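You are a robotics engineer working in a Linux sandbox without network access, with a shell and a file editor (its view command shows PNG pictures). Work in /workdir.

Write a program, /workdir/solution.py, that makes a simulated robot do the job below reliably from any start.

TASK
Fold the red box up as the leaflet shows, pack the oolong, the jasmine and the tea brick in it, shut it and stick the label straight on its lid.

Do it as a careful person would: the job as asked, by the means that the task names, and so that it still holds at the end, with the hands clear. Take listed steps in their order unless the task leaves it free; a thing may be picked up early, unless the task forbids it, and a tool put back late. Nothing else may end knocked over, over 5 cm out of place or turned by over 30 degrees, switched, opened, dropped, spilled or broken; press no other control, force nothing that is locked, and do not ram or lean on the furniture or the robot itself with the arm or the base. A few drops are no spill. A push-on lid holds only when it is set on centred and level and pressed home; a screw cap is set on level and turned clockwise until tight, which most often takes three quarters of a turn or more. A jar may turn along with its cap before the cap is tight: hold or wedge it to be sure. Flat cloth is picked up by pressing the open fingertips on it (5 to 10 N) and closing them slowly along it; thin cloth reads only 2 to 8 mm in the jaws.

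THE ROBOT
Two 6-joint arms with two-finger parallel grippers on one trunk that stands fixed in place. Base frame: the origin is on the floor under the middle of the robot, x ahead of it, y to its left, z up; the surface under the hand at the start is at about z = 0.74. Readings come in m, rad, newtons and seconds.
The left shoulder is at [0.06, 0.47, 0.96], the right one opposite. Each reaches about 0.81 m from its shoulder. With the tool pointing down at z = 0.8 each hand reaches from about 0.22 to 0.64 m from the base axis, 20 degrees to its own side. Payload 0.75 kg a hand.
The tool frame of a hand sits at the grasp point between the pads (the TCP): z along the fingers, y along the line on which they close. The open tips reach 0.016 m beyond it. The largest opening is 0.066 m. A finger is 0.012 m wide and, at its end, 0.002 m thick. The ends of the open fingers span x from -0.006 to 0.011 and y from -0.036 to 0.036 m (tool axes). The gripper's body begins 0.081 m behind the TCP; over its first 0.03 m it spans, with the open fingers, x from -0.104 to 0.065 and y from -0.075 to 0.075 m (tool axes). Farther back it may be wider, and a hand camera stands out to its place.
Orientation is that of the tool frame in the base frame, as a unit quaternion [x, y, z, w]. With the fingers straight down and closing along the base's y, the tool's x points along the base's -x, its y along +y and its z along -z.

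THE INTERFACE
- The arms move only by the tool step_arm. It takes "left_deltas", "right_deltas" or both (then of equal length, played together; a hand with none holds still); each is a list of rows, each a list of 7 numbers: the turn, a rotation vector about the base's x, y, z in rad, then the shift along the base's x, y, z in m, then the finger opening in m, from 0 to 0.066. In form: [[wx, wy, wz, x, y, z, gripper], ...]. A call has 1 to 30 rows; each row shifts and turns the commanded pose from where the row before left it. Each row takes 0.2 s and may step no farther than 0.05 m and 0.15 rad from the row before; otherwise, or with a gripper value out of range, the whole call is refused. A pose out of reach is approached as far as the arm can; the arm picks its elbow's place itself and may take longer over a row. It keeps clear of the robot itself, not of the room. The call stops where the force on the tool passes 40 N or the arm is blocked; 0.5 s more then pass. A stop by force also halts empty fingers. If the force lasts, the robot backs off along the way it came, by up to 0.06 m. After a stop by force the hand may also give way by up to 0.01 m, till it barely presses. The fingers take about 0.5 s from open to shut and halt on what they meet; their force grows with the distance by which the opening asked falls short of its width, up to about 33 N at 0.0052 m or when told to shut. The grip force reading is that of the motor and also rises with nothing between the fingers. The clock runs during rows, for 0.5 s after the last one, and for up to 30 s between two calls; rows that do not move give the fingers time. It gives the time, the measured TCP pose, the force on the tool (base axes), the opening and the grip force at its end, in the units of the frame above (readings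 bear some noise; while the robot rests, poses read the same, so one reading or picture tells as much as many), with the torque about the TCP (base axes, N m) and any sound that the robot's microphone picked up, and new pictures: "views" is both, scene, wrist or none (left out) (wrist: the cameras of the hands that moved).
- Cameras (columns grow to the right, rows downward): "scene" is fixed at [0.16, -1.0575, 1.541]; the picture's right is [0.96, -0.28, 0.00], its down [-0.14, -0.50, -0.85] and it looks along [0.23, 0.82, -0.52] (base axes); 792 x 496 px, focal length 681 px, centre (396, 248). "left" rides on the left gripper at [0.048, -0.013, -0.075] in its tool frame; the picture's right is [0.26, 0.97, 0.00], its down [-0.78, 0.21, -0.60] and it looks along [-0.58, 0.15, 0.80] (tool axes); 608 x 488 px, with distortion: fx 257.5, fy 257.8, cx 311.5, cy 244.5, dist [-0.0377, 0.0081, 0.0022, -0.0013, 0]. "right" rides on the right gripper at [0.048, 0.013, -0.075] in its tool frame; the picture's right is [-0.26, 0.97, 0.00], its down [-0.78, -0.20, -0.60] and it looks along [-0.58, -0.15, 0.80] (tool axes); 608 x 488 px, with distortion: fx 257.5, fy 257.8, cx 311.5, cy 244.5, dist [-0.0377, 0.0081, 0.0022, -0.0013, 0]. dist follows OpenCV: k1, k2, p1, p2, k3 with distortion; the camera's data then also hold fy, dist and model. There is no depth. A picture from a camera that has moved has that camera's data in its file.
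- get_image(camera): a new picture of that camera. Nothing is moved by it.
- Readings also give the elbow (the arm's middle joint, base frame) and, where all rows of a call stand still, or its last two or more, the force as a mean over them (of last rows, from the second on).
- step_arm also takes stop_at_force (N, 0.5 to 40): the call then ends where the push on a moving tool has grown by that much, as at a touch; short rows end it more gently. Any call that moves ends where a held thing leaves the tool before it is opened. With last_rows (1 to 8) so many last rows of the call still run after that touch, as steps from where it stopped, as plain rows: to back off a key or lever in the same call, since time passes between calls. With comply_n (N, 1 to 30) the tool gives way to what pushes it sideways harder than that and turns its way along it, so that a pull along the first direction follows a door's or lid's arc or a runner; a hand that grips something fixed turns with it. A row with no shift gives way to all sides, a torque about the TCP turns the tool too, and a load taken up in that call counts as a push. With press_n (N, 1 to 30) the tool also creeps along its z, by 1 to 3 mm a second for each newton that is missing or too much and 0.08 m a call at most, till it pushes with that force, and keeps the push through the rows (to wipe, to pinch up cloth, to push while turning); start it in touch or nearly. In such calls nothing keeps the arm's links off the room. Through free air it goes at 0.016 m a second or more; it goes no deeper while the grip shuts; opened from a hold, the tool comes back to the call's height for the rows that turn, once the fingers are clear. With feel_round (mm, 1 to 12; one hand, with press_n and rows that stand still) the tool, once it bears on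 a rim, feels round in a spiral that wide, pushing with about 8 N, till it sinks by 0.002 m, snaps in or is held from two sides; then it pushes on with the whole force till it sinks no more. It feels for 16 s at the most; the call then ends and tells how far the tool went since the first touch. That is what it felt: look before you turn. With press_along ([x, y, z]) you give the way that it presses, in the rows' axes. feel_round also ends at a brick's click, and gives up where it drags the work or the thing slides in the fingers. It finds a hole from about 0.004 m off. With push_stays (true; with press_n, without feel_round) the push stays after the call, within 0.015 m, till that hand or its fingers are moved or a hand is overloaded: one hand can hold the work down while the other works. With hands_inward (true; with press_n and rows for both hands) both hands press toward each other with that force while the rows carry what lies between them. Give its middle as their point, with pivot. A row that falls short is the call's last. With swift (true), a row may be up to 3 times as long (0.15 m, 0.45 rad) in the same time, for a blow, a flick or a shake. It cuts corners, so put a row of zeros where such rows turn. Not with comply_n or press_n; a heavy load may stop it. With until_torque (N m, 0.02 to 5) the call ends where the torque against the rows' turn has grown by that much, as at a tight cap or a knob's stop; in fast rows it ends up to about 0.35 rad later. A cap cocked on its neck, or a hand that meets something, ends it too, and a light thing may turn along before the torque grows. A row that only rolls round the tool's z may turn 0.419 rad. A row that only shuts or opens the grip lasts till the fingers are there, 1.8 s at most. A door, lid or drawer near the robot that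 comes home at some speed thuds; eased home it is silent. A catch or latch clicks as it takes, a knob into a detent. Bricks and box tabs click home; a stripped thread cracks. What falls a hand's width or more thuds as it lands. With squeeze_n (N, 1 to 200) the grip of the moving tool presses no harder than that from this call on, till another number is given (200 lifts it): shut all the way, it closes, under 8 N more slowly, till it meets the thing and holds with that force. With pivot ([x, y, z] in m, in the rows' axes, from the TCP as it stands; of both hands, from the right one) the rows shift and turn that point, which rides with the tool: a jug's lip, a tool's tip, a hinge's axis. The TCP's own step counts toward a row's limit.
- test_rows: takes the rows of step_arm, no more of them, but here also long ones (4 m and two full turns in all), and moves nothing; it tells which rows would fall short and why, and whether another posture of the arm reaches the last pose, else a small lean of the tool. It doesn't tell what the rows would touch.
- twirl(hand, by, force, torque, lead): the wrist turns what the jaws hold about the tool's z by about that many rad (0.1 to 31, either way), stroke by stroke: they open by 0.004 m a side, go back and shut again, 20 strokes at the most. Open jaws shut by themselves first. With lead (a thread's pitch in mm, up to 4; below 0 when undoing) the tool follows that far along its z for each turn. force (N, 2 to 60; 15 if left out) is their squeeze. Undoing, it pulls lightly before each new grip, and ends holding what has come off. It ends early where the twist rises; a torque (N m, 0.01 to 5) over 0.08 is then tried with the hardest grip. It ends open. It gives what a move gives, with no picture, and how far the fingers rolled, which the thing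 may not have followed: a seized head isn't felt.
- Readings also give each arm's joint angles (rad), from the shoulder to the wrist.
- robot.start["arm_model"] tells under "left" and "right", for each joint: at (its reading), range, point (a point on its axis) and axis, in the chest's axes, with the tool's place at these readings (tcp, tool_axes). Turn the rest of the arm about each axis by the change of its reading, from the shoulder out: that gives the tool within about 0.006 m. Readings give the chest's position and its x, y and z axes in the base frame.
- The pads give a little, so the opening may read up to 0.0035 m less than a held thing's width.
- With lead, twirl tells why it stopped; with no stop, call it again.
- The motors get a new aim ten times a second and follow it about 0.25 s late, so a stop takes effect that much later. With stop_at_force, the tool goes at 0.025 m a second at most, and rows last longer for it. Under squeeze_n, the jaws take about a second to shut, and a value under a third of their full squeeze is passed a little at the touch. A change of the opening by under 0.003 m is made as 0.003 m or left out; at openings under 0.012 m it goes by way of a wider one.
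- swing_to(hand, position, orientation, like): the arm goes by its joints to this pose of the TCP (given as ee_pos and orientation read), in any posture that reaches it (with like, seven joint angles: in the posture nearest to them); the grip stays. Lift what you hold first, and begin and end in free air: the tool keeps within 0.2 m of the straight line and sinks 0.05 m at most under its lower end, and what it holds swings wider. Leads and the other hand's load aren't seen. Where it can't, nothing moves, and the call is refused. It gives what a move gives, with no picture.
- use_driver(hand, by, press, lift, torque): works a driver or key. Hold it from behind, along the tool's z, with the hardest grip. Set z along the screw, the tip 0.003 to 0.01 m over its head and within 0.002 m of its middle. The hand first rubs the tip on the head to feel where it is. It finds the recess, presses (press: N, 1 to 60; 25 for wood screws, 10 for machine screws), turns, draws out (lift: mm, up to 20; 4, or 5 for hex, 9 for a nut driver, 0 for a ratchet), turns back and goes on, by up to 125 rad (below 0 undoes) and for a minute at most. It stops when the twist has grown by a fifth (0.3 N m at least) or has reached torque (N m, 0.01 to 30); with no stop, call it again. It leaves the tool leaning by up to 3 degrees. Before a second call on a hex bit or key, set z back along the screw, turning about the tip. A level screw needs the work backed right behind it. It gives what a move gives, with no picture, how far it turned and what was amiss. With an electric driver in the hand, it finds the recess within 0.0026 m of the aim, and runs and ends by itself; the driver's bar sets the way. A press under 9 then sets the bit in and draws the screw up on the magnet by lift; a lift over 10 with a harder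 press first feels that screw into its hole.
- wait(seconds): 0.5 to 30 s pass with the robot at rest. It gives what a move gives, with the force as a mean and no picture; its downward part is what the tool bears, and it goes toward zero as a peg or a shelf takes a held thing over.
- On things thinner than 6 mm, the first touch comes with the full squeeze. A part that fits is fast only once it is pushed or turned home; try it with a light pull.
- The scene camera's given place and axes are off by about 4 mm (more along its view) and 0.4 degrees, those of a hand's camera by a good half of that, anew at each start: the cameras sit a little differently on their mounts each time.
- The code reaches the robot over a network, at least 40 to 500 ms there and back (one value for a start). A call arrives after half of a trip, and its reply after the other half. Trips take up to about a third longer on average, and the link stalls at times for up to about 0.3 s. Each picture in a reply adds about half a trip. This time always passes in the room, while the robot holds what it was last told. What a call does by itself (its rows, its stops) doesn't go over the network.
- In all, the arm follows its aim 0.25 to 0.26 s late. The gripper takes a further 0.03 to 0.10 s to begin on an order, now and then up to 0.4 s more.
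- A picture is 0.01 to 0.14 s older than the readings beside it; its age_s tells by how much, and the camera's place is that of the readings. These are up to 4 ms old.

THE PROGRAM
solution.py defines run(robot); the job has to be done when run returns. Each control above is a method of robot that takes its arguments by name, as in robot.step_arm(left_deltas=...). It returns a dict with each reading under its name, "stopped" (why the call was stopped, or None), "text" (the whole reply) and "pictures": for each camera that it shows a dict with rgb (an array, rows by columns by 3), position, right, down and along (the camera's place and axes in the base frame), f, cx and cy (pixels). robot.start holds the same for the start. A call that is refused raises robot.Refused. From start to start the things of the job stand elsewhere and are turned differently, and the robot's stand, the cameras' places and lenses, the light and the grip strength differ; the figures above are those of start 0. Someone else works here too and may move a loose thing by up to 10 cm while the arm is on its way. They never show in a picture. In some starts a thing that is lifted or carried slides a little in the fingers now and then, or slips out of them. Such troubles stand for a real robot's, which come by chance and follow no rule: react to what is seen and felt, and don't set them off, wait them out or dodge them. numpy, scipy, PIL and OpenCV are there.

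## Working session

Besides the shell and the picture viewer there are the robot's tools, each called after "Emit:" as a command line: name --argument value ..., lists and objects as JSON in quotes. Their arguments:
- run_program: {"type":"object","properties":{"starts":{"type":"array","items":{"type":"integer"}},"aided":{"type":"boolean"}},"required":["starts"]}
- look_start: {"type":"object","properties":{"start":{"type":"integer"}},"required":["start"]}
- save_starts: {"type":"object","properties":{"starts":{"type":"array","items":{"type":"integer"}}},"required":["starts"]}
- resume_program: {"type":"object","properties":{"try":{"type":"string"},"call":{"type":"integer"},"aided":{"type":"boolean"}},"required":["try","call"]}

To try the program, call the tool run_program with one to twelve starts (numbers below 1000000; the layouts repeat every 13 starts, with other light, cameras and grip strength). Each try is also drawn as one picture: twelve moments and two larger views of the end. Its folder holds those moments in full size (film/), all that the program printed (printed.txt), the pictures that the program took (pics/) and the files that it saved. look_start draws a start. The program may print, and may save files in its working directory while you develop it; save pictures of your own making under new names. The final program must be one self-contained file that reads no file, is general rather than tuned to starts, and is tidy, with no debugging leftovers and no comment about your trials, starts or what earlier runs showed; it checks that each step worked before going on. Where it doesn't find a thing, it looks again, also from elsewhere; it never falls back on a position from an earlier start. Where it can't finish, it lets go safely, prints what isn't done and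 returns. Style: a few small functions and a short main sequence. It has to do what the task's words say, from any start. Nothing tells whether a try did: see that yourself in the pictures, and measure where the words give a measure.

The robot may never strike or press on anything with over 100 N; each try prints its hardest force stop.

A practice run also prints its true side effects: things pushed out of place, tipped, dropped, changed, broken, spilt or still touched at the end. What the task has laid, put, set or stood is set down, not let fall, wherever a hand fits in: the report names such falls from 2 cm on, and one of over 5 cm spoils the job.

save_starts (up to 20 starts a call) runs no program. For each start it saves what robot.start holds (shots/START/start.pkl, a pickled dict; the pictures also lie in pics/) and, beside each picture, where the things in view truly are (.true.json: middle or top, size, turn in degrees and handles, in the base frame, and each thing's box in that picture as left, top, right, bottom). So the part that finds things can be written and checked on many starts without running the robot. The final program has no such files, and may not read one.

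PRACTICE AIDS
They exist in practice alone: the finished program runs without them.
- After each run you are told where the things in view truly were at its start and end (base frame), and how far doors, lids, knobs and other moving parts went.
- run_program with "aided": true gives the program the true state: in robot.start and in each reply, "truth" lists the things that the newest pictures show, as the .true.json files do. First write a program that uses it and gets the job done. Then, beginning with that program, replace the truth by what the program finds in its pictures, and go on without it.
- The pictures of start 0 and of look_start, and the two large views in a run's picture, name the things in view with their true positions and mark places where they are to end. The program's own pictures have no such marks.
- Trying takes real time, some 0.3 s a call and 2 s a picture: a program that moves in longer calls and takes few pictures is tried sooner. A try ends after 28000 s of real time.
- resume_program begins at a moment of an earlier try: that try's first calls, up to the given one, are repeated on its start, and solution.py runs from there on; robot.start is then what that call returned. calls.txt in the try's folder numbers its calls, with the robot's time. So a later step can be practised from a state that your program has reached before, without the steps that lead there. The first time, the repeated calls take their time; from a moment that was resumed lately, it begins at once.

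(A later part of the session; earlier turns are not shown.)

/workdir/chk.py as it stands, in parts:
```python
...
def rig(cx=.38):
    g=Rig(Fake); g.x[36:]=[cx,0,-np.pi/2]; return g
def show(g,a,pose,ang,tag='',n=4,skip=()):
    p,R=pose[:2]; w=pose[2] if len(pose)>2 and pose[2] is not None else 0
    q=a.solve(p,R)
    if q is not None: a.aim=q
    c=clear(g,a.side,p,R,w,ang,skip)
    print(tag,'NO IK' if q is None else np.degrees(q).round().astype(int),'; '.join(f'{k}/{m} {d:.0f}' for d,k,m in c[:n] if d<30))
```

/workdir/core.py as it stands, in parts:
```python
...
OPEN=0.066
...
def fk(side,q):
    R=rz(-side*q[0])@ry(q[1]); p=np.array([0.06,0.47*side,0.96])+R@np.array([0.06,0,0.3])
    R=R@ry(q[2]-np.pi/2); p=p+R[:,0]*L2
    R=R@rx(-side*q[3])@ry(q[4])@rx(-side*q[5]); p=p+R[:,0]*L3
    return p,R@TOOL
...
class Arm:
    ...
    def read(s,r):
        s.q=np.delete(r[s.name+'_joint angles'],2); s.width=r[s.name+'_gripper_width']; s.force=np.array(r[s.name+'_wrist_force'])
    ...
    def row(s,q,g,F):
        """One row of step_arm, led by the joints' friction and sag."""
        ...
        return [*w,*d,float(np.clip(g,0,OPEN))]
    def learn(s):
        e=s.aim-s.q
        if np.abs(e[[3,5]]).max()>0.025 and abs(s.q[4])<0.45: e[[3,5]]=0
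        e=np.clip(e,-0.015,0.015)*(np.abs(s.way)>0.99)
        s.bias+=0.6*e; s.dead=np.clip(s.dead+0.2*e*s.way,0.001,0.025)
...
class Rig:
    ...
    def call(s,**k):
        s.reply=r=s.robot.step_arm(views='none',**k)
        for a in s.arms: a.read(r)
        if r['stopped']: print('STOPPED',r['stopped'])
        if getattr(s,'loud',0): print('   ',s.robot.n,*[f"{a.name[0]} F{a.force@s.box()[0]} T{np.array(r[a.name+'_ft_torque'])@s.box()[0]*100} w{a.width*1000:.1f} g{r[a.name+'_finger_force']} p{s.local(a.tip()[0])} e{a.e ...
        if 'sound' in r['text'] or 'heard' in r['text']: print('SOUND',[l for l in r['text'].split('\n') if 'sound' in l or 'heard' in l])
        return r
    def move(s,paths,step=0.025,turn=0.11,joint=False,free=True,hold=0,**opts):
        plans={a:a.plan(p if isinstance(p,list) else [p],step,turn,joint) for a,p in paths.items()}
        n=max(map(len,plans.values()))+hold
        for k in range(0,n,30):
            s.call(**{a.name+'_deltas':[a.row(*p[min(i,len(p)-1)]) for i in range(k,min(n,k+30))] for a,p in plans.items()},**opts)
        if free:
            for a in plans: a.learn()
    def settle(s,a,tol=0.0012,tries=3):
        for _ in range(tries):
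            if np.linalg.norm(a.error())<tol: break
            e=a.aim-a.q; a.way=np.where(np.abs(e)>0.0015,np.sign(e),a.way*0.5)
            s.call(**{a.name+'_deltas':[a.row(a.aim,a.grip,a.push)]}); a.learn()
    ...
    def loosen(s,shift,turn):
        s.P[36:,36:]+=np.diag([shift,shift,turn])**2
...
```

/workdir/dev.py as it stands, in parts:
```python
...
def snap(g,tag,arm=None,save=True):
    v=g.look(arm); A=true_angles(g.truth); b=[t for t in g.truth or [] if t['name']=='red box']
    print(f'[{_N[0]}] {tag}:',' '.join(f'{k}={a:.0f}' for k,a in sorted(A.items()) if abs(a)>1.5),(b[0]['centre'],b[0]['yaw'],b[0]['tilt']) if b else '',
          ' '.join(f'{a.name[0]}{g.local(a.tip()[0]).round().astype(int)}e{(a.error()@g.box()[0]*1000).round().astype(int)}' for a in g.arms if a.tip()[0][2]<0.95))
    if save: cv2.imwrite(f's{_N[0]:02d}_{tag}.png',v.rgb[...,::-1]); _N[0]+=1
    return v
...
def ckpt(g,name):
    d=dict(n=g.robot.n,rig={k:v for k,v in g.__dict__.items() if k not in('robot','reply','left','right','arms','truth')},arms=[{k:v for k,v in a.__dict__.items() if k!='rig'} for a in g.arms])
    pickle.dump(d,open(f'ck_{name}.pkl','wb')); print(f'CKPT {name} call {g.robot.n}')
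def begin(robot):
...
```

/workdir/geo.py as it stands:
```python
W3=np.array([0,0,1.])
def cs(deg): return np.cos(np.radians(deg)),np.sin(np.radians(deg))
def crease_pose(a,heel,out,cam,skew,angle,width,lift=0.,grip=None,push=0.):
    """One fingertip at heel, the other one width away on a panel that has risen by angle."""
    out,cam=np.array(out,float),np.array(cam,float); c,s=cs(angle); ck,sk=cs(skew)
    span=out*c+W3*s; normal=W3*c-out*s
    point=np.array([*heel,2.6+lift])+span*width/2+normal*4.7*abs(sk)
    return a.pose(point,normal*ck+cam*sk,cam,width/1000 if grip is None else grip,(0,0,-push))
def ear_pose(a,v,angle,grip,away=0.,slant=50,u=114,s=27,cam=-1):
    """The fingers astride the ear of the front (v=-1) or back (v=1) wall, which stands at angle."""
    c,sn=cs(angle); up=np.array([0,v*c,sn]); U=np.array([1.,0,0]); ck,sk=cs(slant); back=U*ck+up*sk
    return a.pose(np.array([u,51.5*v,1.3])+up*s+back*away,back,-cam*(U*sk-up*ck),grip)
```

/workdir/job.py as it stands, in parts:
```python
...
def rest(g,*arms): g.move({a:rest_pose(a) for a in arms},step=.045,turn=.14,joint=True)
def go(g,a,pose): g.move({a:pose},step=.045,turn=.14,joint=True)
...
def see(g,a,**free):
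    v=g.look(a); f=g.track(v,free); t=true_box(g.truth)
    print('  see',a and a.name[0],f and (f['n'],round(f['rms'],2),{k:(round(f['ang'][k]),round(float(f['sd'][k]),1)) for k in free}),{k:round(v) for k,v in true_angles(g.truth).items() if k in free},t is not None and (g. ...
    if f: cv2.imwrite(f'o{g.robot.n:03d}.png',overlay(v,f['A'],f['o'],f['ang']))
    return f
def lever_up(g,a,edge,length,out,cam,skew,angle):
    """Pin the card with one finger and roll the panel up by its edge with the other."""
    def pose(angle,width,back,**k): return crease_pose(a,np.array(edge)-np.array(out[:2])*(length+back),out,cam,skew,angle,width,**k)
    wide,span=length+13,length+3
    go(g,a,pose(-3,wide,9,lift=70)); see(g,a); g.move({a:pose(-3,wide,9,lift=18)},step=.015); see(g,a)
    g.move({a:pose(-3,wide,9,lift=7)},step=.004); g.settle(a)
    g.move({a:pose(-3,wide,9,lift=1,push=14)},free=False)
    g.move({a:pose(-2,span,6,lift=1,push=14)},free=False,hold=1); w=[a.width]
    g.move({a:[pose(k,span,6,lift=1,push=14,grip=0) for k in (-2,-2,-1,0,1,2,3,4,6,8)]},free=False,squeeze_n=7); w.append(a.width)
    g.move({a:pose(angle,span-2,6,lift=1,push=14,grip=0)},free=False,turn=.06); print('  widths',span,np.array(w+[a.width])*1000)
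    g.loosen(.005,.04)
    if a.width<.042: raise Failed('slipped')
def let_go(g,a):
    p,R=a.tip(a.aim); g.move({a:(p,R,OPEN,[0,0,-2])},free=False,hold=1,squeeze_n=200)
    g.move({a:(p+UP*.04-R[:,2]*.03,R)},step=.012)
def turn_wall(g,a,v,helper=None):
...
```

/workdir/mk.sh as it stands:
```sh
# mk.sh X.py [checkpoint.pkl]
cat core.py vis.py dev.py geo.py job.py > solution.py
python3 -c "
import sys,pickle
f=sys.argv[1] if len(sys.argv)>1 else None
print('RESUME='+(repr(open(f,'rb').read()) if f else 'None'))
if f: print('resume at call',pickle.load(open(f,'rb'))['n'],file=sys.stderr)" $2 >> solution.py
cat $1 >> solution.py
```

Emit:
resume_program --try "009_start7" --call 16 --aided true

```text
start 7: the program ran to its end; ended at 55 s after 13 calls; force stops 0; side effects: gift box right roll is still touched; gift box right inner is still touched; picture: runs/012_start7/film.png
truly, at the start (base frame, m): red box middle [0.358, -0.025, 0.741], turned -88.0 degrees; oolong middle [0.382, 0.275, 0.758], turned -54.0 degrees; red box inside top [0.362, -0.025, 0.743], turned -88.0 degrees; jasmine middle [0.301, 0.354, 0.758], turned 36.0 degrees; tea brick middle [0.54, 0.345, 0.751], turned 130.0 degrees; label middle [0.579, -0.317, 0.815], turned -82.0 degrees; red box front wall middle [0.281, -0.029, 0.741], turned to 0.0 degrees (shut 90.0, open 0.0); red box right outer wall middle [0.363, -0.144, 0.741], turned to -0.0 degrees (shut 90.0, open 0.0); red box right front ear middle [0.287, -0.141, 0.741], turned to -0.0 degrees (shut 90.0, open 0.0); red box back wall middle [0.435, -0.022, 0.741], turned to -0.0 degrees (shut 90.0, open 0.0); red box right wall top middle [0.364, -0.173, 0.741], turned to -0.0 degrees (shut 90.0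, open 0.0); red box right back ear middle [0.438, -0.134, 0.741], turned to 0.0 degrees (shut 90.0, open 0.0); red box right inner wall middle [0.365, -0.201, 0.741], turned to 0.0 degrees (shut 90.0, open 0.0); red box left outer wall middle [0.353, 0.094, 0.741], turned to -0.0 degrees (shut 90.0, open 0.0); red box left front ear middle [0.278, 0.084, 0.741], turned to -0.0 degrees (shut 90.0, open 0.0); red box lid middle [0.51, -0.019, 0.741], turned to -0.0 degrees (shut 90.0, open 0.0)
truly, at the end (base frame, m): red box middle [0.362, -0.027, 0.742], turned -90.0 degrees; oolong middle [0.382, 0.275, 0.758], turned -54.0 degrees; red box inside top [0.366, -0.027, 0.743], turned -90.0 degrees; jasmine middle [0.301, 0.354, 0.758], turned 36.0 degrees; tea brick middle [0.54, 0.345, 0.751], turned 130.0 degrees; label middle [0.579, -0.317, 0.815], turned -82.0 degrees; red box right inner wall middle [0.364, -0.194, 0.761], turned to 42.3 degrees (shut 90.0, open 0.0); red box right wall top middle [0.363, -0.175, 0.742], turned to 6.5 degrees (shut 90.0, open 0.0); red box right outer wall middle [0.363, -0.146, 0.741], turned to -0.3 degrees (shut 90.0, open 0.0); red box right front ear middle [0.288, -0.139, 0.742], turned to 0.0 degrees (shut 90.0, open 0.0); red box right back ear middle [0.439, -0.138, 0.742], turned to -0.0 degrees (shut 90.0, open 0.0); red box front wall middle [0.286, -0.027, 0.742], turned to 0.1 degrees (shut 90.0, open 0.0); red box back wall middle [0.44, -0.026, 0.742], turned to 0.0 degrees (shut 90.0, open 0.0); red box left inner wall middle [0.361, 0.149, 0.742], turned to 0.0 degrees (shut 90.0, open 0.0); red box right lid wing middle [0.516, -0.126, 0.742], turned to -0.0 degrees (shut 90.0, open 0.0); red box left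 front ear middle [0.286, 0.085, 0.742], turned to 0.0 degrees (shut 90.0, open 0.0)
truly, parts that move: red box front wall turns from 90 (shut) to 0 (open) degrees: 0 at the start, 0 to 0.1 on the way, 0.1 at the end; red box right outer wall turns from 90 (shut) to 0 (open) degrees: -0 at the start, -0.3 to -0 on the way, -0.3 at the end; red box right front ear turns from 90 (shut) to 0 (open) degrees: -0 at the start, -0 to -0 on the way, 0 at the end; red box back wall turns from 90 (shut) to 0 (open) degrees: -0 at the start, -0 to -0 on the way, 0 at the end; red box right wall top turns from 90 (shut) to 0 (open) degrees: -0 at the start, -0 to 6.7 on the way, 6.5 at the end; red box right back ear turns from 90 (shut) to 0 (open) degrees: 0 at the start, 0 to 0 on the way, -0 at the end; red box right inner wall turns from 90 (shut) to 0 (open) degrees: 0 at the start, 0 to 42.3 on the way, 42.3 at the end; red box left outer wall turns from 90 (shut) to 0 (open) degrees: -0 at the start, -0 to -0 on the way, -0 at the end
    18 r F[ 6.7 -4.1  2. ] T[ 4.  22.8  4. ] w63.0 g0.0 p[174.  -23.   71.7] e[-0.1  2.  -0.9] r[-0.2 -0.1 -0.3]
  see r (74, 0.94, {}) {} [0.5 0.1 9.8]
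    20 r F[-2.1  1.1  4.4] T[ -7.9 -19.7 -11. ] w63.0 g0.1 p[175.3 -26.8  20.2] e[ 1.3 -1.8 -0.4] r[-0.5 -0.2  0.4]
  see r (75, 1.22, {}) {} [0.5 0.1 9.7]
    22 r F[ 1.2 -0.9  4.4] T[ -7.9 -20.7 -14. ] w63.0 g0.1 p[176.4 -27.6   7.4] e[ 2.3 -2.6 -2.2] r[-0.6 -0.3  0.1]
    23 r F[ 1.9 -1.1 -2.8] T[ 2.2 25.9  3. ] w63.0 g0.1 p[172.5 -24.    9.9] e[-1.5  1.   0.4] r[ 0.3 -0.   0.2]
    24 r F[-5.   3.7 -5.4] T[  0.9 -25.1  -5. ] w63.0 g0.1 p[175.8 -25.1   8.3] e[ 1.8 -0.1 -1.3] r[-0.2 -0.1  0.1]
    25 r F[ 1.  -0.2 -3.8] T[ 4.  21.8  1. ] w63.0 g0.1 p[176.4 -24.9   8.7] e[ 2.4  0.1 -0.9] r[-0.  -0.3 -0.7]
    26 r F[ 0.5 -1.3 25.3] T[-12.7 -81.5  -7. ] w62.9 g0.0 p[175.8 -27.6   5. ] e[ 1.8 -2.6  1.4] r[-0.4 -0.4 -0.4]
    27 r F[ 9.4 -4.  18.1] T[ 3.9 63.9 41. ] w54.2 g7.2 p[175.8 -27.8   5.6] e[ 3.8 -2.8  1.3] r[-0.8 -0.2 -1.1]
    28 r F[ 9.3 -1.9 21.3] T[-2.9 69.2 30. ] w53.9 g7.0 p[174.5 -27.9   9.8] e[ 2.9 -2.9  0.9] r[-1.2  0.8 -1.8]
    29 r F[17.1  2.  33.2] T[ 11.8  40.5 -13. ] w51.4 g4.2 p[163.9 -28.6  23.9] e[ 1.  -3.6  1.8] r[-1.2  4.1 -4.5]
  widths 52 [54.2 53.9 51.4]
```

View /workdir/v/a.png

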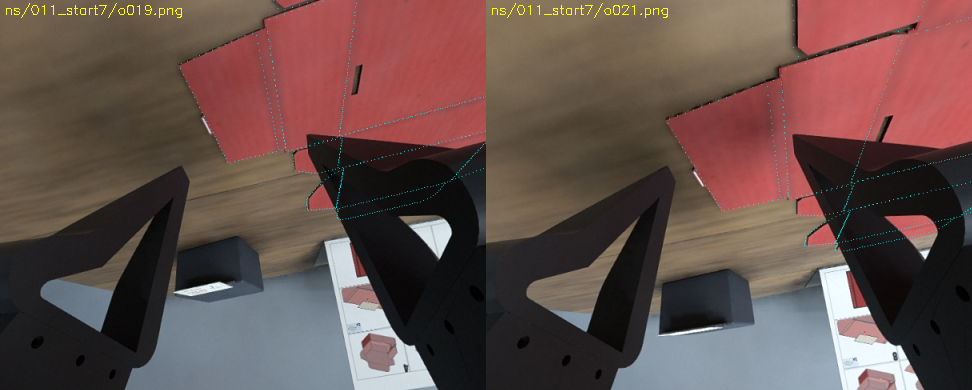

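```bash
cd /workdir && python3 - <<'EOF'
s=open('core.py').read()
s=s.replace("""        if r['stopped']: print('STOPPED',r['stopped'])
""","""        if r['stopped']:
            print('STOPPED',r['stopped'])
            for a in s.arms:
                if a.name+'_deltas' in k: a.resync()
""")
s=s.replace("""    def learn(s):""","""    def resync(s):
        s.cmd=fk(s.side,s.q); s.aim=s.q.copy(); s.lead=s.q.copy(); s.push=np.zeros(3); s.way[:]=0
    def learn(s):""")
s=s.replace("""            s.call(**{a.name+'_deltas':[a.row(*p[min(i,len(p)-1)]) for i in range(k,min(n,k+30))] for a,p in plans.items()},**opts)
""","""            if s.call(**{a.name+'_deltas':[a.row(*p[min(i,len(p)-1)]) for i in range(k,min(n,k+30))] for a,p in plans.items()},**opts)['stopped']: return False
""").replace("""            for a in plans: a.learn()
""","""            for a in plans: a.learn()
        return True
""")
open('core.py','w').write(s)
s=open('job.py').read()
s=s.replace('push=14','push=9').replace("free=False,hold=1); w=[a.width]","free=False,hold=3,squeeze_n=11); w=[a.width]").replace("squeeze_n=7","squeeze_n=6")
open('job.py','w').write(s)
EOF
cat > e.py <<'EOF'
def run(robot):
    g=begin(robot); L,R=g.arms
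    rest(g,L,R)
    for a in (R,L):
        k='R' if a is R else 'L'
        lever_up(g,a,(201,-25),49,(1,0,0),(0,-1,0),20,44); let_go(g,a); g.ang['inner'+k]=18; rest(g,a); see(g,a,**{'inner'+k:10})
    ckpt(g,'sides')
    lever_up(g,R,(55,-103),51.5,(0,-1,0),(1,0,0),20,55); snap(g,'front',R); let_go(g,R); g.ang['front']=30; rest(g,R); see(g,R,front=10)
    ckpt(g,'creased')
    lever_up(g,L,(100,101),49.5,(0,1,0),(1,0,0),0,55); snap(g,'back',L); g.ang['back']=55
    turn_wall(g,R,1,L)
    turn_wall(g,R,-1)
    ckpt(g,'walls'); snap(g,'end')
EOF
sh mk.sh e.py runs/009_start7/ck_cal.pkl
```

```text
resume at call 16
```

Emit:
resume_program --try "009_start7" --call 16 --aided true

```text
start 7: the program crashed; ended at 122 s after 42 calls; force stops 0; side effects: gift box right back ear is still touched; picture: runs/013_start7/film.png
truly, at the start (base frame, m): red box middle [0.358, -0.025, 0.741], turned -88.0 degrees; oolong middle [0.382, 0.275, 0.758], turned -54.0 degrees; red box inside top [0.362, -0.025, 0.743], turned -88.0 degrees; jasmine middle [0.301, 0.354, 0.758], turned 36.0 degrees; tea brick middle [0.54, 0.345, 0.751], turned 130.0 degrees; label middle [0.579, -0.317, 0.815], turned -82.0 degrees; red box front wall middle [0.281, -0.029, 0.741], turned to 0.0 degrees (shut 90.0, open 0.0); red box right outer wall middle [0.363, -0.144, 0.741], turned to -0.0 degrees (shut 90.0, open 0.0); red box right front ear middle [0.287, -0.141, 0.741], turned to -0.0 degrees (shut 90.0, open 0.0); red box back wall middle [0.435, -0.022, 0.741], turned to -0.0 degrees (shut 90.0, open 0.0); red box right wall top middle [0.364, -0.173, 0.741], turned to -0.0 degrees (shut 90.0, open 0.0); red box right back ear middle [0.438, -0.134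, 0.741], turned to 0.0 degrees (shut 90.0, open 0.0); red box right inner wall middle [0.365, -0.201, 0.741], turned to 0.0 degrees (shut 90.0, open 0.0); red box left outer wall middle [0.353, 0.094, 0.741], turned to -0.0 degrees (shut 90.0, open 0.0); red box left front ear middle [0.278, 0.084, 0.741], turned to -0.0 degrees (shut 90.0, open 0.0); red box lid middle [0.51, -0.019, 0.741], turned to -0.0 degrees (shut 90.0, open 0.0)
truly, at the end (base frame, m): red box middle [0.354, -0.035, 0.742], turned -89.0 degrees; oolong middle [0.382, 0.275, 0.758], turned -54.0 degrees; red box inside top [0.358, -0.035, 0.743], turned -89.0 degrees; jasmine middle [0.301, 0.354, 0.758], turned 36.0 degrees; tea brick middle [0.54, 0.345, 0.751], turned 130.0 degrees; label middle [0.579, -0.317, 0.815], turned -82.0 degrees; red box right front ear middle [0.281, -0.149, 0.742], turned to 0.1 degrees (shut 90.0, open 0.0); red box right outer wall middle [0.357, -0.154, 0.742], turned to 0.1 degrees (shut 90.0, open 0.0); red box front wall middle [0.277, -0.037, 0.742], turned to 0.2 degrees (shut 90.0, open 0.0); red box right wall top middle [0.357, -0.183, 0.742], turned to 0.3 degrees (shut 90.0, open 0.0); red box right inner wall middle [0.358, -0.21, 0.75], turned to 18.2 degrees (shut 90.0, open 0.0); red box right back ear middle [0.432, -0.145, 0.741], turned to -0.0 degrees (shut 90.0, open 0.0); red box back wall middle [0.431, -0.033, 0.741], turned to 0.1 degrees (shut 90.0, open 0.0); red box left front ear middle [0.275, 0.075, 0.742], turned to 0.3 degrees (shut 90.0, open 0.0); red box left inner wall middle [0.349, 0.139, 0.75], turned to 17.5 degrees (shut 90.0, open 0.0); red box left outer wall middle [0.351, 0.084, 0.742], turned to 0.2 degrees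 (shut 90.0, open 0.0)
truly, parts that move: red box front wall turns from 90 (shut) to 0 (open) degrees: 0 at the start, 0 to 10.4 on the way, 0.2 at the end; red box right outer wall turns from 90 (shut) to 0 (open) degrees: -0 at the start, -0.3 to 0.1 on the way, 0.1 at the end; red box right front ear turns from 90 (shut) to 0 (open) degrees: -0 at the start, -0 to 0.1 on the way, 0.1 at the end; red box back wall turns from 90 (shut) to 0 (open) degrees: -0 at the start, -0 to 0.1 on the way, 0.1 at the end; red box right wall top turns from 90 (shut) to 0 (open) degrees: -0 at the start, -0 to 8.3 on the way, 0.3 at the end; red box right back ear turns from 90 (shut) to 0 (open) degrees: 0 at the start, 0 to 0.1 on the way, -0 at the end; red box right inner wall turns from 90 (shut) to 0 (open) degrees: 0 at the start, 0 to 43.5 on the way, 18.2 at the end; red box left outer wall turns from 90 (shut) to 0 (open) degrees: -0 at the start, -0.3 to 0.2 on the way, 0.2 at the end
  see r (74, 0.94, {}) {} [0.5 0.1 9.8]
  see r (83, 1.17, {}) {} [0.5 0.1 9.8]
  widths 52 [56.7 56.5 52.5]
  see r (252, 0.46, {'innerR': (20, 1.2)}) {'innerR': 18} [0.4 0.5 2.5]
  see l (99, 0.88, {}) {} [0.1 0.7 1.6]
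  see l (85, 1.1, {}) {} [0.1 0.6 0.9]
  widths 52 [54.9 54.3 51.4]
  see l (271, 0.42, {'innerL': (18, 1.0)}) {'innerL': 18} [ 0.7 -0.2  6.9]
CKPT sides call 46
  see r (149, 0.3, {}) {} [0.5 0.  6.3]
  see r (135, 0.45, {}) {} [0.4 0.2 6.2]
  widths 54.5 [56.9 56.6  0. ]
Traceback (most recent call last):
  File "solution.py", line 417, in run
    lever_up(g,R,(55,-103),51.5,(0,-1,0),(1,0,0),20,55); snap(g,'front',R); let_go(g,R); g.ang['front']=30; rest(g,R); see(g,R,front=10)
    ~~~~~~~~^^^^^^^^^^^^^^^^^^^^^^^^^^^^^^^^^^^^^^^^^^^
  File "solution.py", line 394, in lever_up
    if a.width<.042: raise Failed('slipped')
                     ^^^^^^^^^^^^^^^^^^^^^^^
<run_path>.Failed: slipped
```

```bash
cd /workdir && cat > e.py <<'EOF'
def run(robot):
    g=begin(robot); L,R=g.arms; a=R
    edge,length,out,cam,skew=(55,-103),51.5,(0,-1,0),(1,0,0),20
    def pose(angle,width,back,**k): return crease_pose(a,np.array(edge)-np.array(out[:2])*(length+back),out,cam,skew,angle,width,**k)
    wide,span=length+13,length+3
    go(g,L,L.pose((-25,-108,25),(-1,0,.42),(0,0,1),OPEN))
    go(g,a,pose(-5,wide,9,lift=70)); see(g,a); g.move({a:pose(-5,wide,9,lift=18)},step=.015); see(g,a)
    g.move({a:pose(-5,wide,9,lift=9)},step=.004); g.settle(a); g.loud=1
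    for k in (-5,-4,-3,-2,-1,0,1,0,-1,-2,-3,-4,-3):
        g.move({a:pose(k,wide,9,lift=1,push=9)},free=False)
    snap(g,'down',L)
    g.move({a:pose(-3,span,6,lift=1,push=9)},free=False,hold=3,squeeze_n=11); snap(g,'closed',L)
    for k in (-2,0,2,4,7,10,14,20):
        g.move({a:pose(k,span,6,lift=1,push=9,grip=0)},free=False,squeeze_n=6); snap(g,'roll',L)
EOF
sh mk.sh e.py runs/013_start7/ck_sides.pkl; cat > t.py <<'EOF'
exec(open('chk.py').read()); exec(open('geo.py').read())
g=rig(.355); L,R=g.arms
show(g,L,L.pose((-25,-108,25),(-1,0,.42),(0,0,1),OPEN),{})
show(g,L,L.pose((5,-108,15),(1,0,.6),(0,0,1),OPEN),{})
show(g,L,L.pose((5,-108,15),(1,0,.9),(0,0,-1),OPEN),{})
EOF
python3 t.py
```

```text
 NO IK d405/table -35; rail/platform 2; f-/platform 8; f+/table 22
 [ 56  41 121 137  45  14] d405/table -26; rail/platform 2; f+/platform 8; f+/table 14
 [  59   36  117  124   28 -150] rail/platform 2; f-/platform 8; f+/table 17; f-/table 17resume at call 46
```

```bash
cd /workdir && sed -i "/go(g,L,L.pose/d; s/,L)$/,R)/" e.py && sh mk.sh e.py runs/013_start7/ck_sides.pkl
```

```text
resume at call 46
```

Emit:
resume_program --try "013_start7" --call 46 --aided true

```text
start 7: the program ran to its end; ended at 135 s after 40 calls; force stops 0; side effects: gift box is still touched; picture: runs/014_start7/film.png
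truly, at the start (base frame, m): red box middle [0.358, -0.025, 0.741], turned -88.0 degrees; oolong middle [0.382, 0.275, 0.758], turned -54.0 degrees; red box inside top [0.362, -0.025, 0.743], turned -88.0 degrees; jasmine middle [0.301, 0.354, 0.758], turned 36.0 degrees; tea brick middle [0.54, 0.345, 0.751], turned 130.0 degrees; label middle [0.579, -0.317, 0.815], turned -82.0 degrees; red box front wall middle [0.281, -0.029, 0.741], turned to 0.0 degrees (shut 90.0, open 0.0); red box right outer wall middle [0.363, -0.144, 0.741], turned to -0.0 degrees (shut 90.0, open 0.0); red box right front ear middle [0.287, -0.141, 0.741], turned to -0.0 degrees (shut 90.0, open 0.0); red box back wall middle [0.435, -0.022, 0.741], turned to -0.0 degrees (shut 90.0, open 0.0); red box right wall top middle [0.364, -0.173, 0.741], turned to -0.0 degrees (shut 90.0, open 0.0); red box right back ear middle [0.438, -0.134, 0.741], turned to 0.0 degrees (shut 90.0, open 0.0); red box right inner wall middle [0.365, -0.201, 0.741], turned to 0.0 degrees (shut 90.0, open 0.0); red box left outer wall middle [0.353, 0.094, 0.741], turned to -0.0 degrees (shut 90.0, open 0.0); red box left front ear middle [0.278, 0.084, 0.741], turned to -0.0 degrees (shut 90.0, open 0.0); red box lid middle [0.51, -0.019, 0.741], turned to -0.0 degrees (shut 90.0, open 0.0)
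truly, at the end (base frame, m): red box middle [0.359, -0.028, 0.742], turned -89.0 degrees; oolong middle [0.382, 0.275, 0.758], turned -54.0 degrees; red box inside top [0.363, -0.028, 0.743], turned -89.0 degrees; jasmine middle [0.301, 0.354, 0.758], turned 36.0 degrees; tea brick middle [0.54, 0.345, 0.751], turned 130.0 degrees; label middle [0.579, -0.317, 0.815], turned -82.0 degrees; red box right front ear middle [0.286, -0.142, 0.743], turned to 0.1 degrees (shut 90.0, open 0.0); red box front wall middle [0.282, -0.03, 0.743], turned to 2.7 degrees (shut 90.0, open 0.0); red box right outer wall middle [0.361, -0.147, 0.742], turned to 0.1 degrees (shut 90.0, open 0.0); red box right wall top middle [0.362, -0.176, 0.742], turned to 0.3 degrees (shut 90.0, open 0.0); red box right inner wall middle [0.363, -0.203, 0.75], turned to 18.2 degrees (shut 90.0, open 0.0); red box right back ear middle [0.437, -0.139, 0.742], turned to 0.2 degrees (shut 90.0, open 0.0); red box back wall middle [0.436, -0.026, 0.742], turned to -0.0 degrees (shut 90.0, open 0.0); red box left front ear middle [0.281, 0.082, 0.743], turned to 0.2 degrees (shut 90.0, open 0.0); red box left inner wall middle [0.355, 0.146, 0.749], turned to 17.5 degrees (shut 90.0, open 0.0); red box left outer wall middle [0.356, 0.091, 0.742], turned to 0.2 degrees (shut 90.0, open 0.0)
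truly, parts that move: red box front wall turns from 90 (shut) to 0 (open) degrees: 0 at the start, 0 to 16.5 on the way, 2.7 at the end; red box right outer wall turns from 90 (shut) to 0 (open) degrees: -0 at the start, -0.3 to 0.1 on the way, 0.1 at the end; red box right front ear turns from 90 (shut) to 0 (open) degrees: -0 at the start, -0 to 0.1 on the way, 0.1 at the end; red box back wall turns from 90 (shut) to 0 (open) degrees: -0 at the start, -0.1 to -0 on the way, -0 at the end; red box right wall top turns from 90 (shut) to 0 (open) degrees: -0 at the start, -0 to 8.3 on the way, 0.3 at the end; red box right back ear turns from 90 (shut) to 0 (open) degrees: 0 at the start, 0 to 0.2 on the way, 0.2 at the end; red box right inner wall turns from 90 (shut) to 0 (open) degrees: 0 at the start, 0 to 43.5 on the way, 18.2 at the end; red box left outer wall turns from 90 (shut) to 0 (open) degrees: -0 at the start, -0.3 to 0.2 on the way, 0.2 at the end
13.3] T[-82.6 -24.   14. ] w66.0 g0.1 p[ 56.8 -76.    6.7] e[ 1.8 -1.2  3.7] r[ 0.2 -0.3  0.2]
    67 r F[11.3 -6.8 16.5] T[-28.3 -10.3  16. ] w66.0 g0.0 p[ 57.2 -75.6   5.7] e[ 2.2 -0.8  2.2] r[ 0.3 -0.5  0.9]
[0] down: innerL=18 innerR=18 ([0.361, -0.028, 0.742], -89.0, 0) l[-226  -68  157]e[0 2 7] r[ 57 -76   6]e[ 2 -1  2]
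    69 r F[ 13.4 -12.6  25.8] T[-47.5 -18.9  15. ] w56.9 g8.3 p[ 56.1 -79.8   5.4] e[ 1.1 -7.   1.6] r[-0.4 -0.8  1.8]
[1] closed: innerL=18 innerR=18 ([0.358, -0.027, 0.742], -89.0, 0) l[-226  -68  157]e[0 2 7] r[ 56 -80   5]e[ 1 -7  2]
    71 r F[ 8.2 -9.  18. ] T[ 42.7 -13.    3. ] w55.1 g6.5 p[ 54.2 -77.1   5.4] e[-0.8 -4.3  1.1] r[ 0.2 -0.4  1.8]
[2] roll: innerL=18 innerR=18 ([0.361, -0.025, 0.741], -89.0, 0) l[-226  -68  157]e[0 2 7] r[ 54 -77   5]e[-1 -4  1]
    73 r F[  7.7 -10.6  16.7] T[ 61.1   1.6 -21. ] w55.1 g6.8 p[ 54.3 -76.4   6. ] e[-0.7 -3.7  0.8] r[ 0.3 -0.4  1.6]
[3] roll: front=2 innerL=18 innerR=18 ([0.361, -0.025, 0.741], -89.0, 0) l[-226  -68  157]e[0 2 7] r[ 54 -76   6]e[-1 -4  1]
    75 r F[  7.  -10.3  15.8] T[ 68.1   1.4 -10. ] w55.0 g6.5 p[ 53.7 -75.9   7.2] e[-1.3 -3.2  1. ] r[ 0.6 -0.4  1.6]
[4] roll: front=4 innerL=18 innerR=18 ([0.362, -0.025, 0.741], -89.0, 0) l[-226  -68  158]e[0 2 8] r[ 54 -76   7]e[-1 -3  1]
    77 r F[  7.  -10.6  15.3] T[ 68.1   2.4 -32. ] w55.0 g6.6 p[ 54.1 -76.1   8.2] e[-0.9 -3.5  1.1] r[ 0.9 -0.3  1.7]
[5] roll: front=7 innerL=18 innerR=18 ([0.362, -0.025, 0.741], -89.0, 0) l[-226  -68  158]e[0 2 8] r[ 54 -76   8]e[-1 -3  1]
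    79 r F[ 5.5 -9.8 15.8] T[ 67.1   1.4 -25. ] w54.8 g5.9 p[ 54.2 -75.1   9.7] e[-0.8 -2.7  1.1] r[ 1.  -0.4  2. ]
[6] roll: front=10 innerL=18 innerR=18 ([0.362, -0.025, 0.741], -89.0, 0) l[-226  -68  158]e[0 2 8] r[ 54 -75  10]e[-1 -3  1]
    81 r F[  5.  -10.1  15. ] T[ 76.9  -4.8 -22. ] w54.7 g6.1 p[ 53.8 -74.2  11. ] e[-1.2 -2.1  1.1] r[ 1.3 -0.5  2.2]
[7] roll: front=12 innerL=18 innerR=18 ([0.362, -0.025, 0.741], -89.0, 0) l[-226  -68  158]e[0 2 8] r[ 54 -74  11]e[-1 -2  1]
    83 r F[  3.7 -10.1  14.6] T[ 76.    1.2 -12. ] w54.6 g5.0 p[ 54.7 -73.   12.6] e[-0.3 -1.4  0.8] r[ 1.8 -0.4  2.4]
[8] roll: front=16 innerL=18 innerR=18 ([0.363, -0.025, 0.741], -89.0, 0) l[-226  -68  158]e[0 2 8] r[ 55 -73  13]e[ 0 -1  1]
    85 r F[ 0.8 -1.2  9.9] T[15.9 -5.4  0. ] w40.2 g0.1 p[ 56.5 -67.8  13.2] e[ 1.5  2.8 -1.2] r[ 2.2 -0.2  2.8]
[9] roll: front=3 innerL=18 innerR=18 ([0.36, -0.028, 0.742], -89.0, 0) l[-226  -68  158]e[0 2 8] r[ 56 -68  13]e[ 1  3 -1]
```

```bash
cd /workdir && head -15 runs/014_start7/printed.txt | cut -c1-130; python3 - <<'EOF'
import cv2,glob,numpy as np
fs=sorted(glob.glob('runs/014_start7/s0[1589]*.png'))
ims=[cv2.resize(cv2.imread(f)[130:290,160:480],None,fx=1.7,fy=1.7,interpolation=cv2.INTER_CUBIC) for f in fs]
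ims=[np.clip((i/255.)**.7*255,0,255).astype(np.uint8) for i in ims]
cv2.imwrite('v/a.png',np.vstack([np.hstack(ims[:2]),np.hstack(ims[2:])]))
EOF
```

```text
  see r (149, 0.3, {}) {} [0.6 0.  6.3]
  see r (137, 0.47, {}) {} [0.5 0.2 6.3]
    55 r F[ 7.2 -1.4 30.1] T[-117.7  -26.2   29. ] w66.0 g0.1 p[ 56.6 -75.5   7.3] e[ 1.6 -0.7  4.9] r[-0.1 -0.2 -0.2]
    56 r F[13.  -6.2 21.4] T[-45.2  -9.9  19. ] w66.0 g0.2 p[ 55.8 -76.4   6.7] e[ 0.8 -1.6  3.8] r[-0.1 -0.3  0.4]
    57 r F[10.3 -6.5 19.5] T[-36.2  -8.1  16. ] w66.0 g0.0 p[ 56.8 -75.9   5.6] e[ 1.8 -1.1  2.1] r[ 0.2 -0.2  0.6]
    58 r F[ 9.8 -8.1 18.1] T[ 65.   -2.5 -29. ] w65.9 g0.0 p[ 56.1 -76.3   5.7] e[ 1.1 -1.5  1.6] r[ 0.2 -0.4  0.7]
    59 r F[10.9 -7.3 17.1] T[ 74.   -2.8 -23. ] w65.6 g0.0 p[ 55.9 -75.3   6.3] e[ 0.9 -0.5  1.6] r[ 0.7 -0.2  1.1]
    60 r F[11.3 -8.1 17.2] T[ 66.1   1.4 -27. ] w65.6 g0.1 p[ 55.8 -75.5   7.1] e[ 0.8 -0.8  1.9] r[ 0.5 -0.4  1.1]
    61 r F[ 9.2 -7.  16.8] T[ 73.   -2.7 -22. ] w65.5 g0.0 p[ 56.1 -75.9   6.5] e[ 1.1 -1.1  0.7] r[ 0.8 -0.3  1.2]
    62 r F[-5.2  3.5  7.9] T[19.8 -9.5  0. ] w65.8 g0.1 p[ 56.4 -75.9   6.1] e[ 1.4 -1.1  0.9] r[ 0.5 -0.5  1.4]
    63 r F[-4.5  3.4  7.6] T[ 19.7 -11.5   5. ] w65.8 g0.1 p[ 56.7 -76.    5.8] e[ 1.7 -1.2  1.1] r[ 0.6 -0.4  1.4]
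    64 r F[-4.1  4.5  7.6] T[-39.3 -14.1  22. ] w65.9 g0.1 p[ 56.7 -75.2   5.8] e[ 1.7 -0.4  1.7] r[ 0.4 -0.5  1.3]
    65 r F[-3.1  4.5  9.8] T[-67.4 -14.4   5. ] w65.9 g0.1 p[ 57.3 -75.6   6. ] e[ 2.3 -0.8  2.4] r[ 0.3 -0.5  0.2]
    66 r F[-0.9  3.2 13.3] T[-82.6 -24.   14. ] w66.0 g0.1 p[ 56.8 -76.    6.7] e[ 1.8 -1.2  3.7] r[ 0.2 -0.3  0.2]
    67 r F[11.3 -6.8 16.5] T[-28.3 -10.3  16. ] w66.0 g0.0 p[ 57.2 -75.6   5.7] e[ 2.2 -0.8  2.2] r[ 0.3 -0.5  0.9]
```

View /workdir/v/a.png

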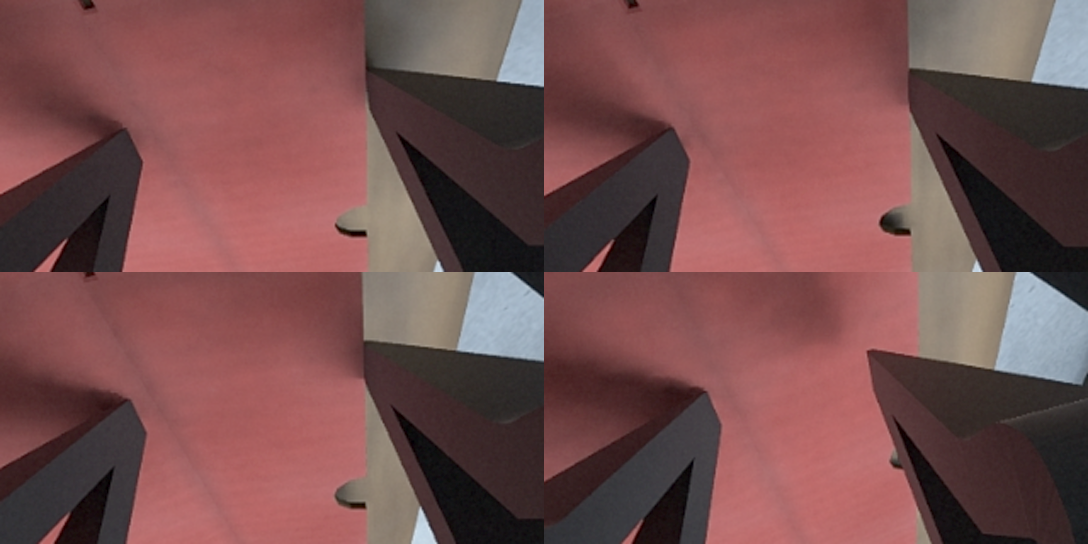

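```bash
cd /workdir && python3 - <<'EOF'
s=open('job.py').read()
a=s.index("    wide,span=length+13"); b=s.index("    g.loosen(.005,.04)")
s=s[:a]+'''    wide,span=length+11,length+3
    go(g,a,pose(-3,wide,8,lift=70)); see(g,a); g.move({a:pose(-3,wide,8,lift=18)},step=.015); see(g,a)
    g.move({a:pose(-3,wide,8,lift=7)},step=.004); g.settle(a)
    g.move({a:pose(-3,wide,8,lift=1,push=10)},free=False)
    g.move({a:[pose(k,span,6,lift=1,push=10,grip=0) for k in (-2.5,-2.5,-2,-2,-1.5,-1,0,2)]+[pose(angle,span-2,6,lift=1,push=10,grip=0)]},free=False,turn=.06,squeeze_n=10)
    print('  width',span,a.width*1000,a.force)
'''+s[b:]
open('job.py','w').write(s)
EOF
cat > e.py <<'EOF'
def run(robot):
    g=begin(robot); L,R=g.arms
    lever_up(g,R,(55,-103),51.5,(0,-1,0),(1,0,0),10,55); snap(g,'front',R); let_go(g,R); g.ang['front']=30; rest(g,R); see(g,R,front=10)
    ckpt(g,'creased')
    lever_up(g,L,(100,101),49.5,(0,1,0),(1,0,0),0,55); snap(g,'back',L); g.ang['back']=55
    turn_wall(g,R,1,L)
    turn_wall(g,R,-1)
    ckpt(g,'walls'); snap(g,'end')
EOF
sh mk.sh e.py runs/013_start7/ck_sides.pkl
```

```text
resume at call 46
```

Emit:
resume_program --try "013_start7" --call 46 --aided true

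```text
start 7: the program crashed; ended at 118 s after 10 calls; force stops 0; side effects: gift box is still touched; gift box back is still touched; picture: runs/015_start7/film.png
truly, at the start (base frame, m): red box middle [0.358, -0.025, 0.741], turned -88.0 degrees; oolong middle [0.382, 0.275, 0.758], turned -54.0 degrees; red box inside top [0.362, -0.025, 0.743], turned -88.0 degrees; jasmine middle [0.301, 0.354, 0.758], turned 36.0 degrees; tea brick middle [0.54, 0.345, 0.751], turned 130.0 degrees; label middle [0.579, -0.317, 0.815], turned -82.0 degrees; red box front wall middle [0.281, -0.029, 0.741], turned to 0.0 degrees (shut 90.0, open 0.0); red box right outer wall middle [0.363, -0.144, 0.741], turned to -0.0 degrees (shut 90.0, open 0.0); red box right front ear middle [0.287, -0.141, 0.741], turned to -0.0 degrees (shut 90.0, open 0.0); red box back wall middle [0.435, -0.022, 0.741], turned to -0.0 degrees (shut 90.0, open 0.0); red box right wall top middle [0.364, -0.173, 0.741], turned to -0.0 degrees (shut 90.0, open 0.0); red box right back ear middle [0.438, -0.134, 0.741], turned to 0.0 degrees (shut 90.0, open 0.0); red box right inner wall middle [0.365, -0.201, 0.741], turned to 0.0 degrees (shut 90.0, open 0.0); red box left outer wall middle [0.353, 0.094, 0.741], turned to -0.0 degrees (shut 90.0, open 0.0); red box left front ear middle [0.278, 0.084, 0.741], turned to -0.0 degrees (shut 90.0, open 0.0); red box lid middle [0.51, -0.019, 0.741], turned to -0.0 degrees (shut 90.0, open 0.0)
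truly, at the end (base frame, m): red box middle [0.359, -0.036, 0.743], turned -88.0 degrees; oolong middle [0.382, 0.275, 0.758], turned -54.0 degrees; red box inside top [0.363, -0.035, 0.745], turned -88.0 degrees; jasmine middle [0.301, 0.354, 0.758], turned 36.0 degrees; tea brick middle [0.54, 0.345, 0.751], turned 130.0 degrees; label middle [0.579, -0.317, 0.815], turned -82.0 degrees; red box right front ear middle [0.289, -0.15, 0.755], turned to 0.0 degrees (shut 90.0, open 0.0); red box front wall middle [0.284, -0.038, 0.753], turned to 22.8 degrees (shut 90.0, open 0.0); red box right outer wall middle [0.363, -0.154, 0.746], turned to 0.1 degrees (shut 90.0, open 0.0); red box right wall top middle [0.364, -0.183, 0.746], turned to 0.3 degrees (shut 90.0, open 0.0); red box right inner wall middle [0.365, -0.21, 0.754], turned to 18.2 degrees (shut 90.0, open 0.0); red box right back ear middle [0.438, -0.145, 0.745], turned to 0.1 degrees (shut 90.0, open 0.0); red box back wall middle [0.436, -0.033, 0.743], turned to 0.0 degrees (shut 90.0, open 0.0); red box left front ear middle [0.281, 0.074, 0.751], turned to 0.2 degrees (shut 90.0, open 0.0); red box left outer wall middle [0.354, 0.083, 0.742], turned to 0.7 degrees (shut 90.0, open 0.0); red box left inner wall middle [0.352, 0.139, 0.749], turned to 17.4 degrees (shut 90.0, open 0.0)
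truly, parts that move: red box front wall turns from 90 (shut) to 0 (open) degrees: 0 at the start, 0 to 22.8 on the way, 22.8 at the end; red box right outer wall turns from 90 (shut) to 0 (open) degrees: -0 at the start, -0 to 0.1 on the way, 0.1 at the end; red box right front ear turns from 90 (shut) to 0 (open) degrees: -0 at the start, -0 to -0 on the way, 0 at the end; red box back wall turns from 90 (shut) to 0 (open) degrees: -0 at the start, -0 to -0 on the way, 0 at the end; red box right wall top turns from 90 (shut) to 0 (open) degrees: -0 at the start, -0 to 0.3 on the way, 0.3 at the end; red box right back ear turns from 90 (shut) to 0 (open) degrees: 0 at the start, 0 to 0.1 on the way, 0.1 at the end; red box right inner wall turns from 90 (shut) to 0 (open) degrees: 0 at the start, 0 to 18.2 on the way, 18.2 at the end; red box left outer wall turns from 90 (shut) to 0 (open) degrees: -0 at the start, -0 to 0.7 on the way, 0.7 at the end
  see r (160, 0.31, {}) {} [0.7 0.1 6.5]
  see r (151, 0.37, {}) {} [0.6 0.2 6.4]
STOPPED stopped in row 24 (right hand): the held thing left the tool; the commanded pose is now the measured one
  width 54.5 7.5 [ 0.1 -1.4 -0.1]
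Traceback (most recent call last):
  File "solution.py", line 411, in run
    lever_up(g,R,(55,-103),51.5,(0,-1,0),(1,0,0),10,55); snap(g,'front',R); let_go(g,R); g.ang['front']=30; rest(g,R); see(g,R,front=10)
    ~~~~~~~~^^^^^^^^^^^^^^^^^^^^^^^^^^^^^^^^^^^^^^^^^^^
  File "solution.py", line 393, in lever_up
    if a.width<.042: raise Failed('slipped')
                     ^^^^^^^^^^^^^^^^^^^^^^^
<run_path>.Failed: slipped
```

```bash
cd /workdir && ls runs/015_start7/film runs/015_start7/pics | tr '\n' ' '; tail -3 runs/015_start7/calls.txt; python3 -c "
import cv2
im=cv2.imread('runs/015_start7/film.png'); print(im.shape); h=im.shape[0]; cv2.imwrite('v/a.png',cv2.resize(im[int(h*.55):],None,fx=.8,fy=.8,interpolation=cv2.INTER_AREA))"
```

```text
runs/015_start7/film: 00_97s.png 01_97s.png 02_102s.png 03_102s.png 04_102s.png 05_108s.png 06_108s.png 07_118s.png 08_118s.png 09_118s.png 10_118s.png 11_118s.png  runs/015_start7/pics: 064_left.json 064_left.png 066_right.json 066_right.png 069_right.json 069_right.png 54 108.8 s step_arm
55 110.5 s step_arm
56 117.7 s step_arm
(1000, 1280, 3)
```

View /workdir/v/a.png

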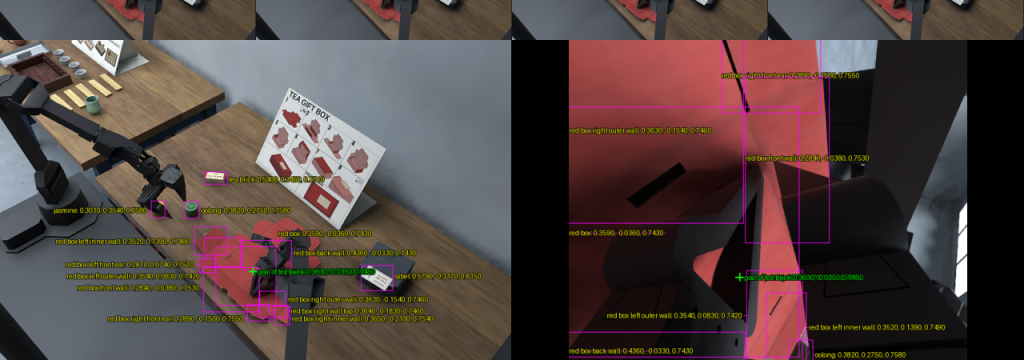

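```bash
cd /workdir && cat > e.py <<'EOF'
def trial(g,a,edge,length,out,cam,skew,S,P):
    def pose(angle,width,back,**k): return crease_pose(a,np.array(edge)-np.array(out[:2])*(length+back),out,cam,skew,angle,width,**k)
    wide,span=length+11,length+3
    go(g,a,pose(-3,wide,8,lift=70)); see(g,a); g.move({a:pose(-3,wide,8,lift=18)},step=.015); see(g,a)
    g.move({a:pose(-3,wide,8,lift=7)},step=.004); g.settle(a); g.loud=1
    g.move({a:pose(-3,wide,8,lift=1,push=P)},free=False)
    g.move({a:[pose(k,span,6,lift=1,push=P,grip=0) for k in (-2.5,-2.5,-2,-2,-1.5,-1,0,2)]},free=False,turn=.06,squeeze_n=S); snap(g,'r',a)
    for k in (12,24,36,48,55,55,55):
        g.move({a:pose(k,span-1,6,lift=1,push=P,grip=0)},free=False,turn=.06); snap(g,'r',a)
        if a.width<.04: break
    g.loud=0; let_go(g,a); g.loosen(.005,.04); rest(g,a); snap(g,'end',a)
def run(robot):
    g=begin(robot); L,R=g.arms
    trial(g,L,(100,101),49.5,(0,1,0),(1,0,0),0,10,10)
EOF
sh mk.sh e.py runs/013_start7/ck_sides.pkl
```

```text
resume at call 46
```

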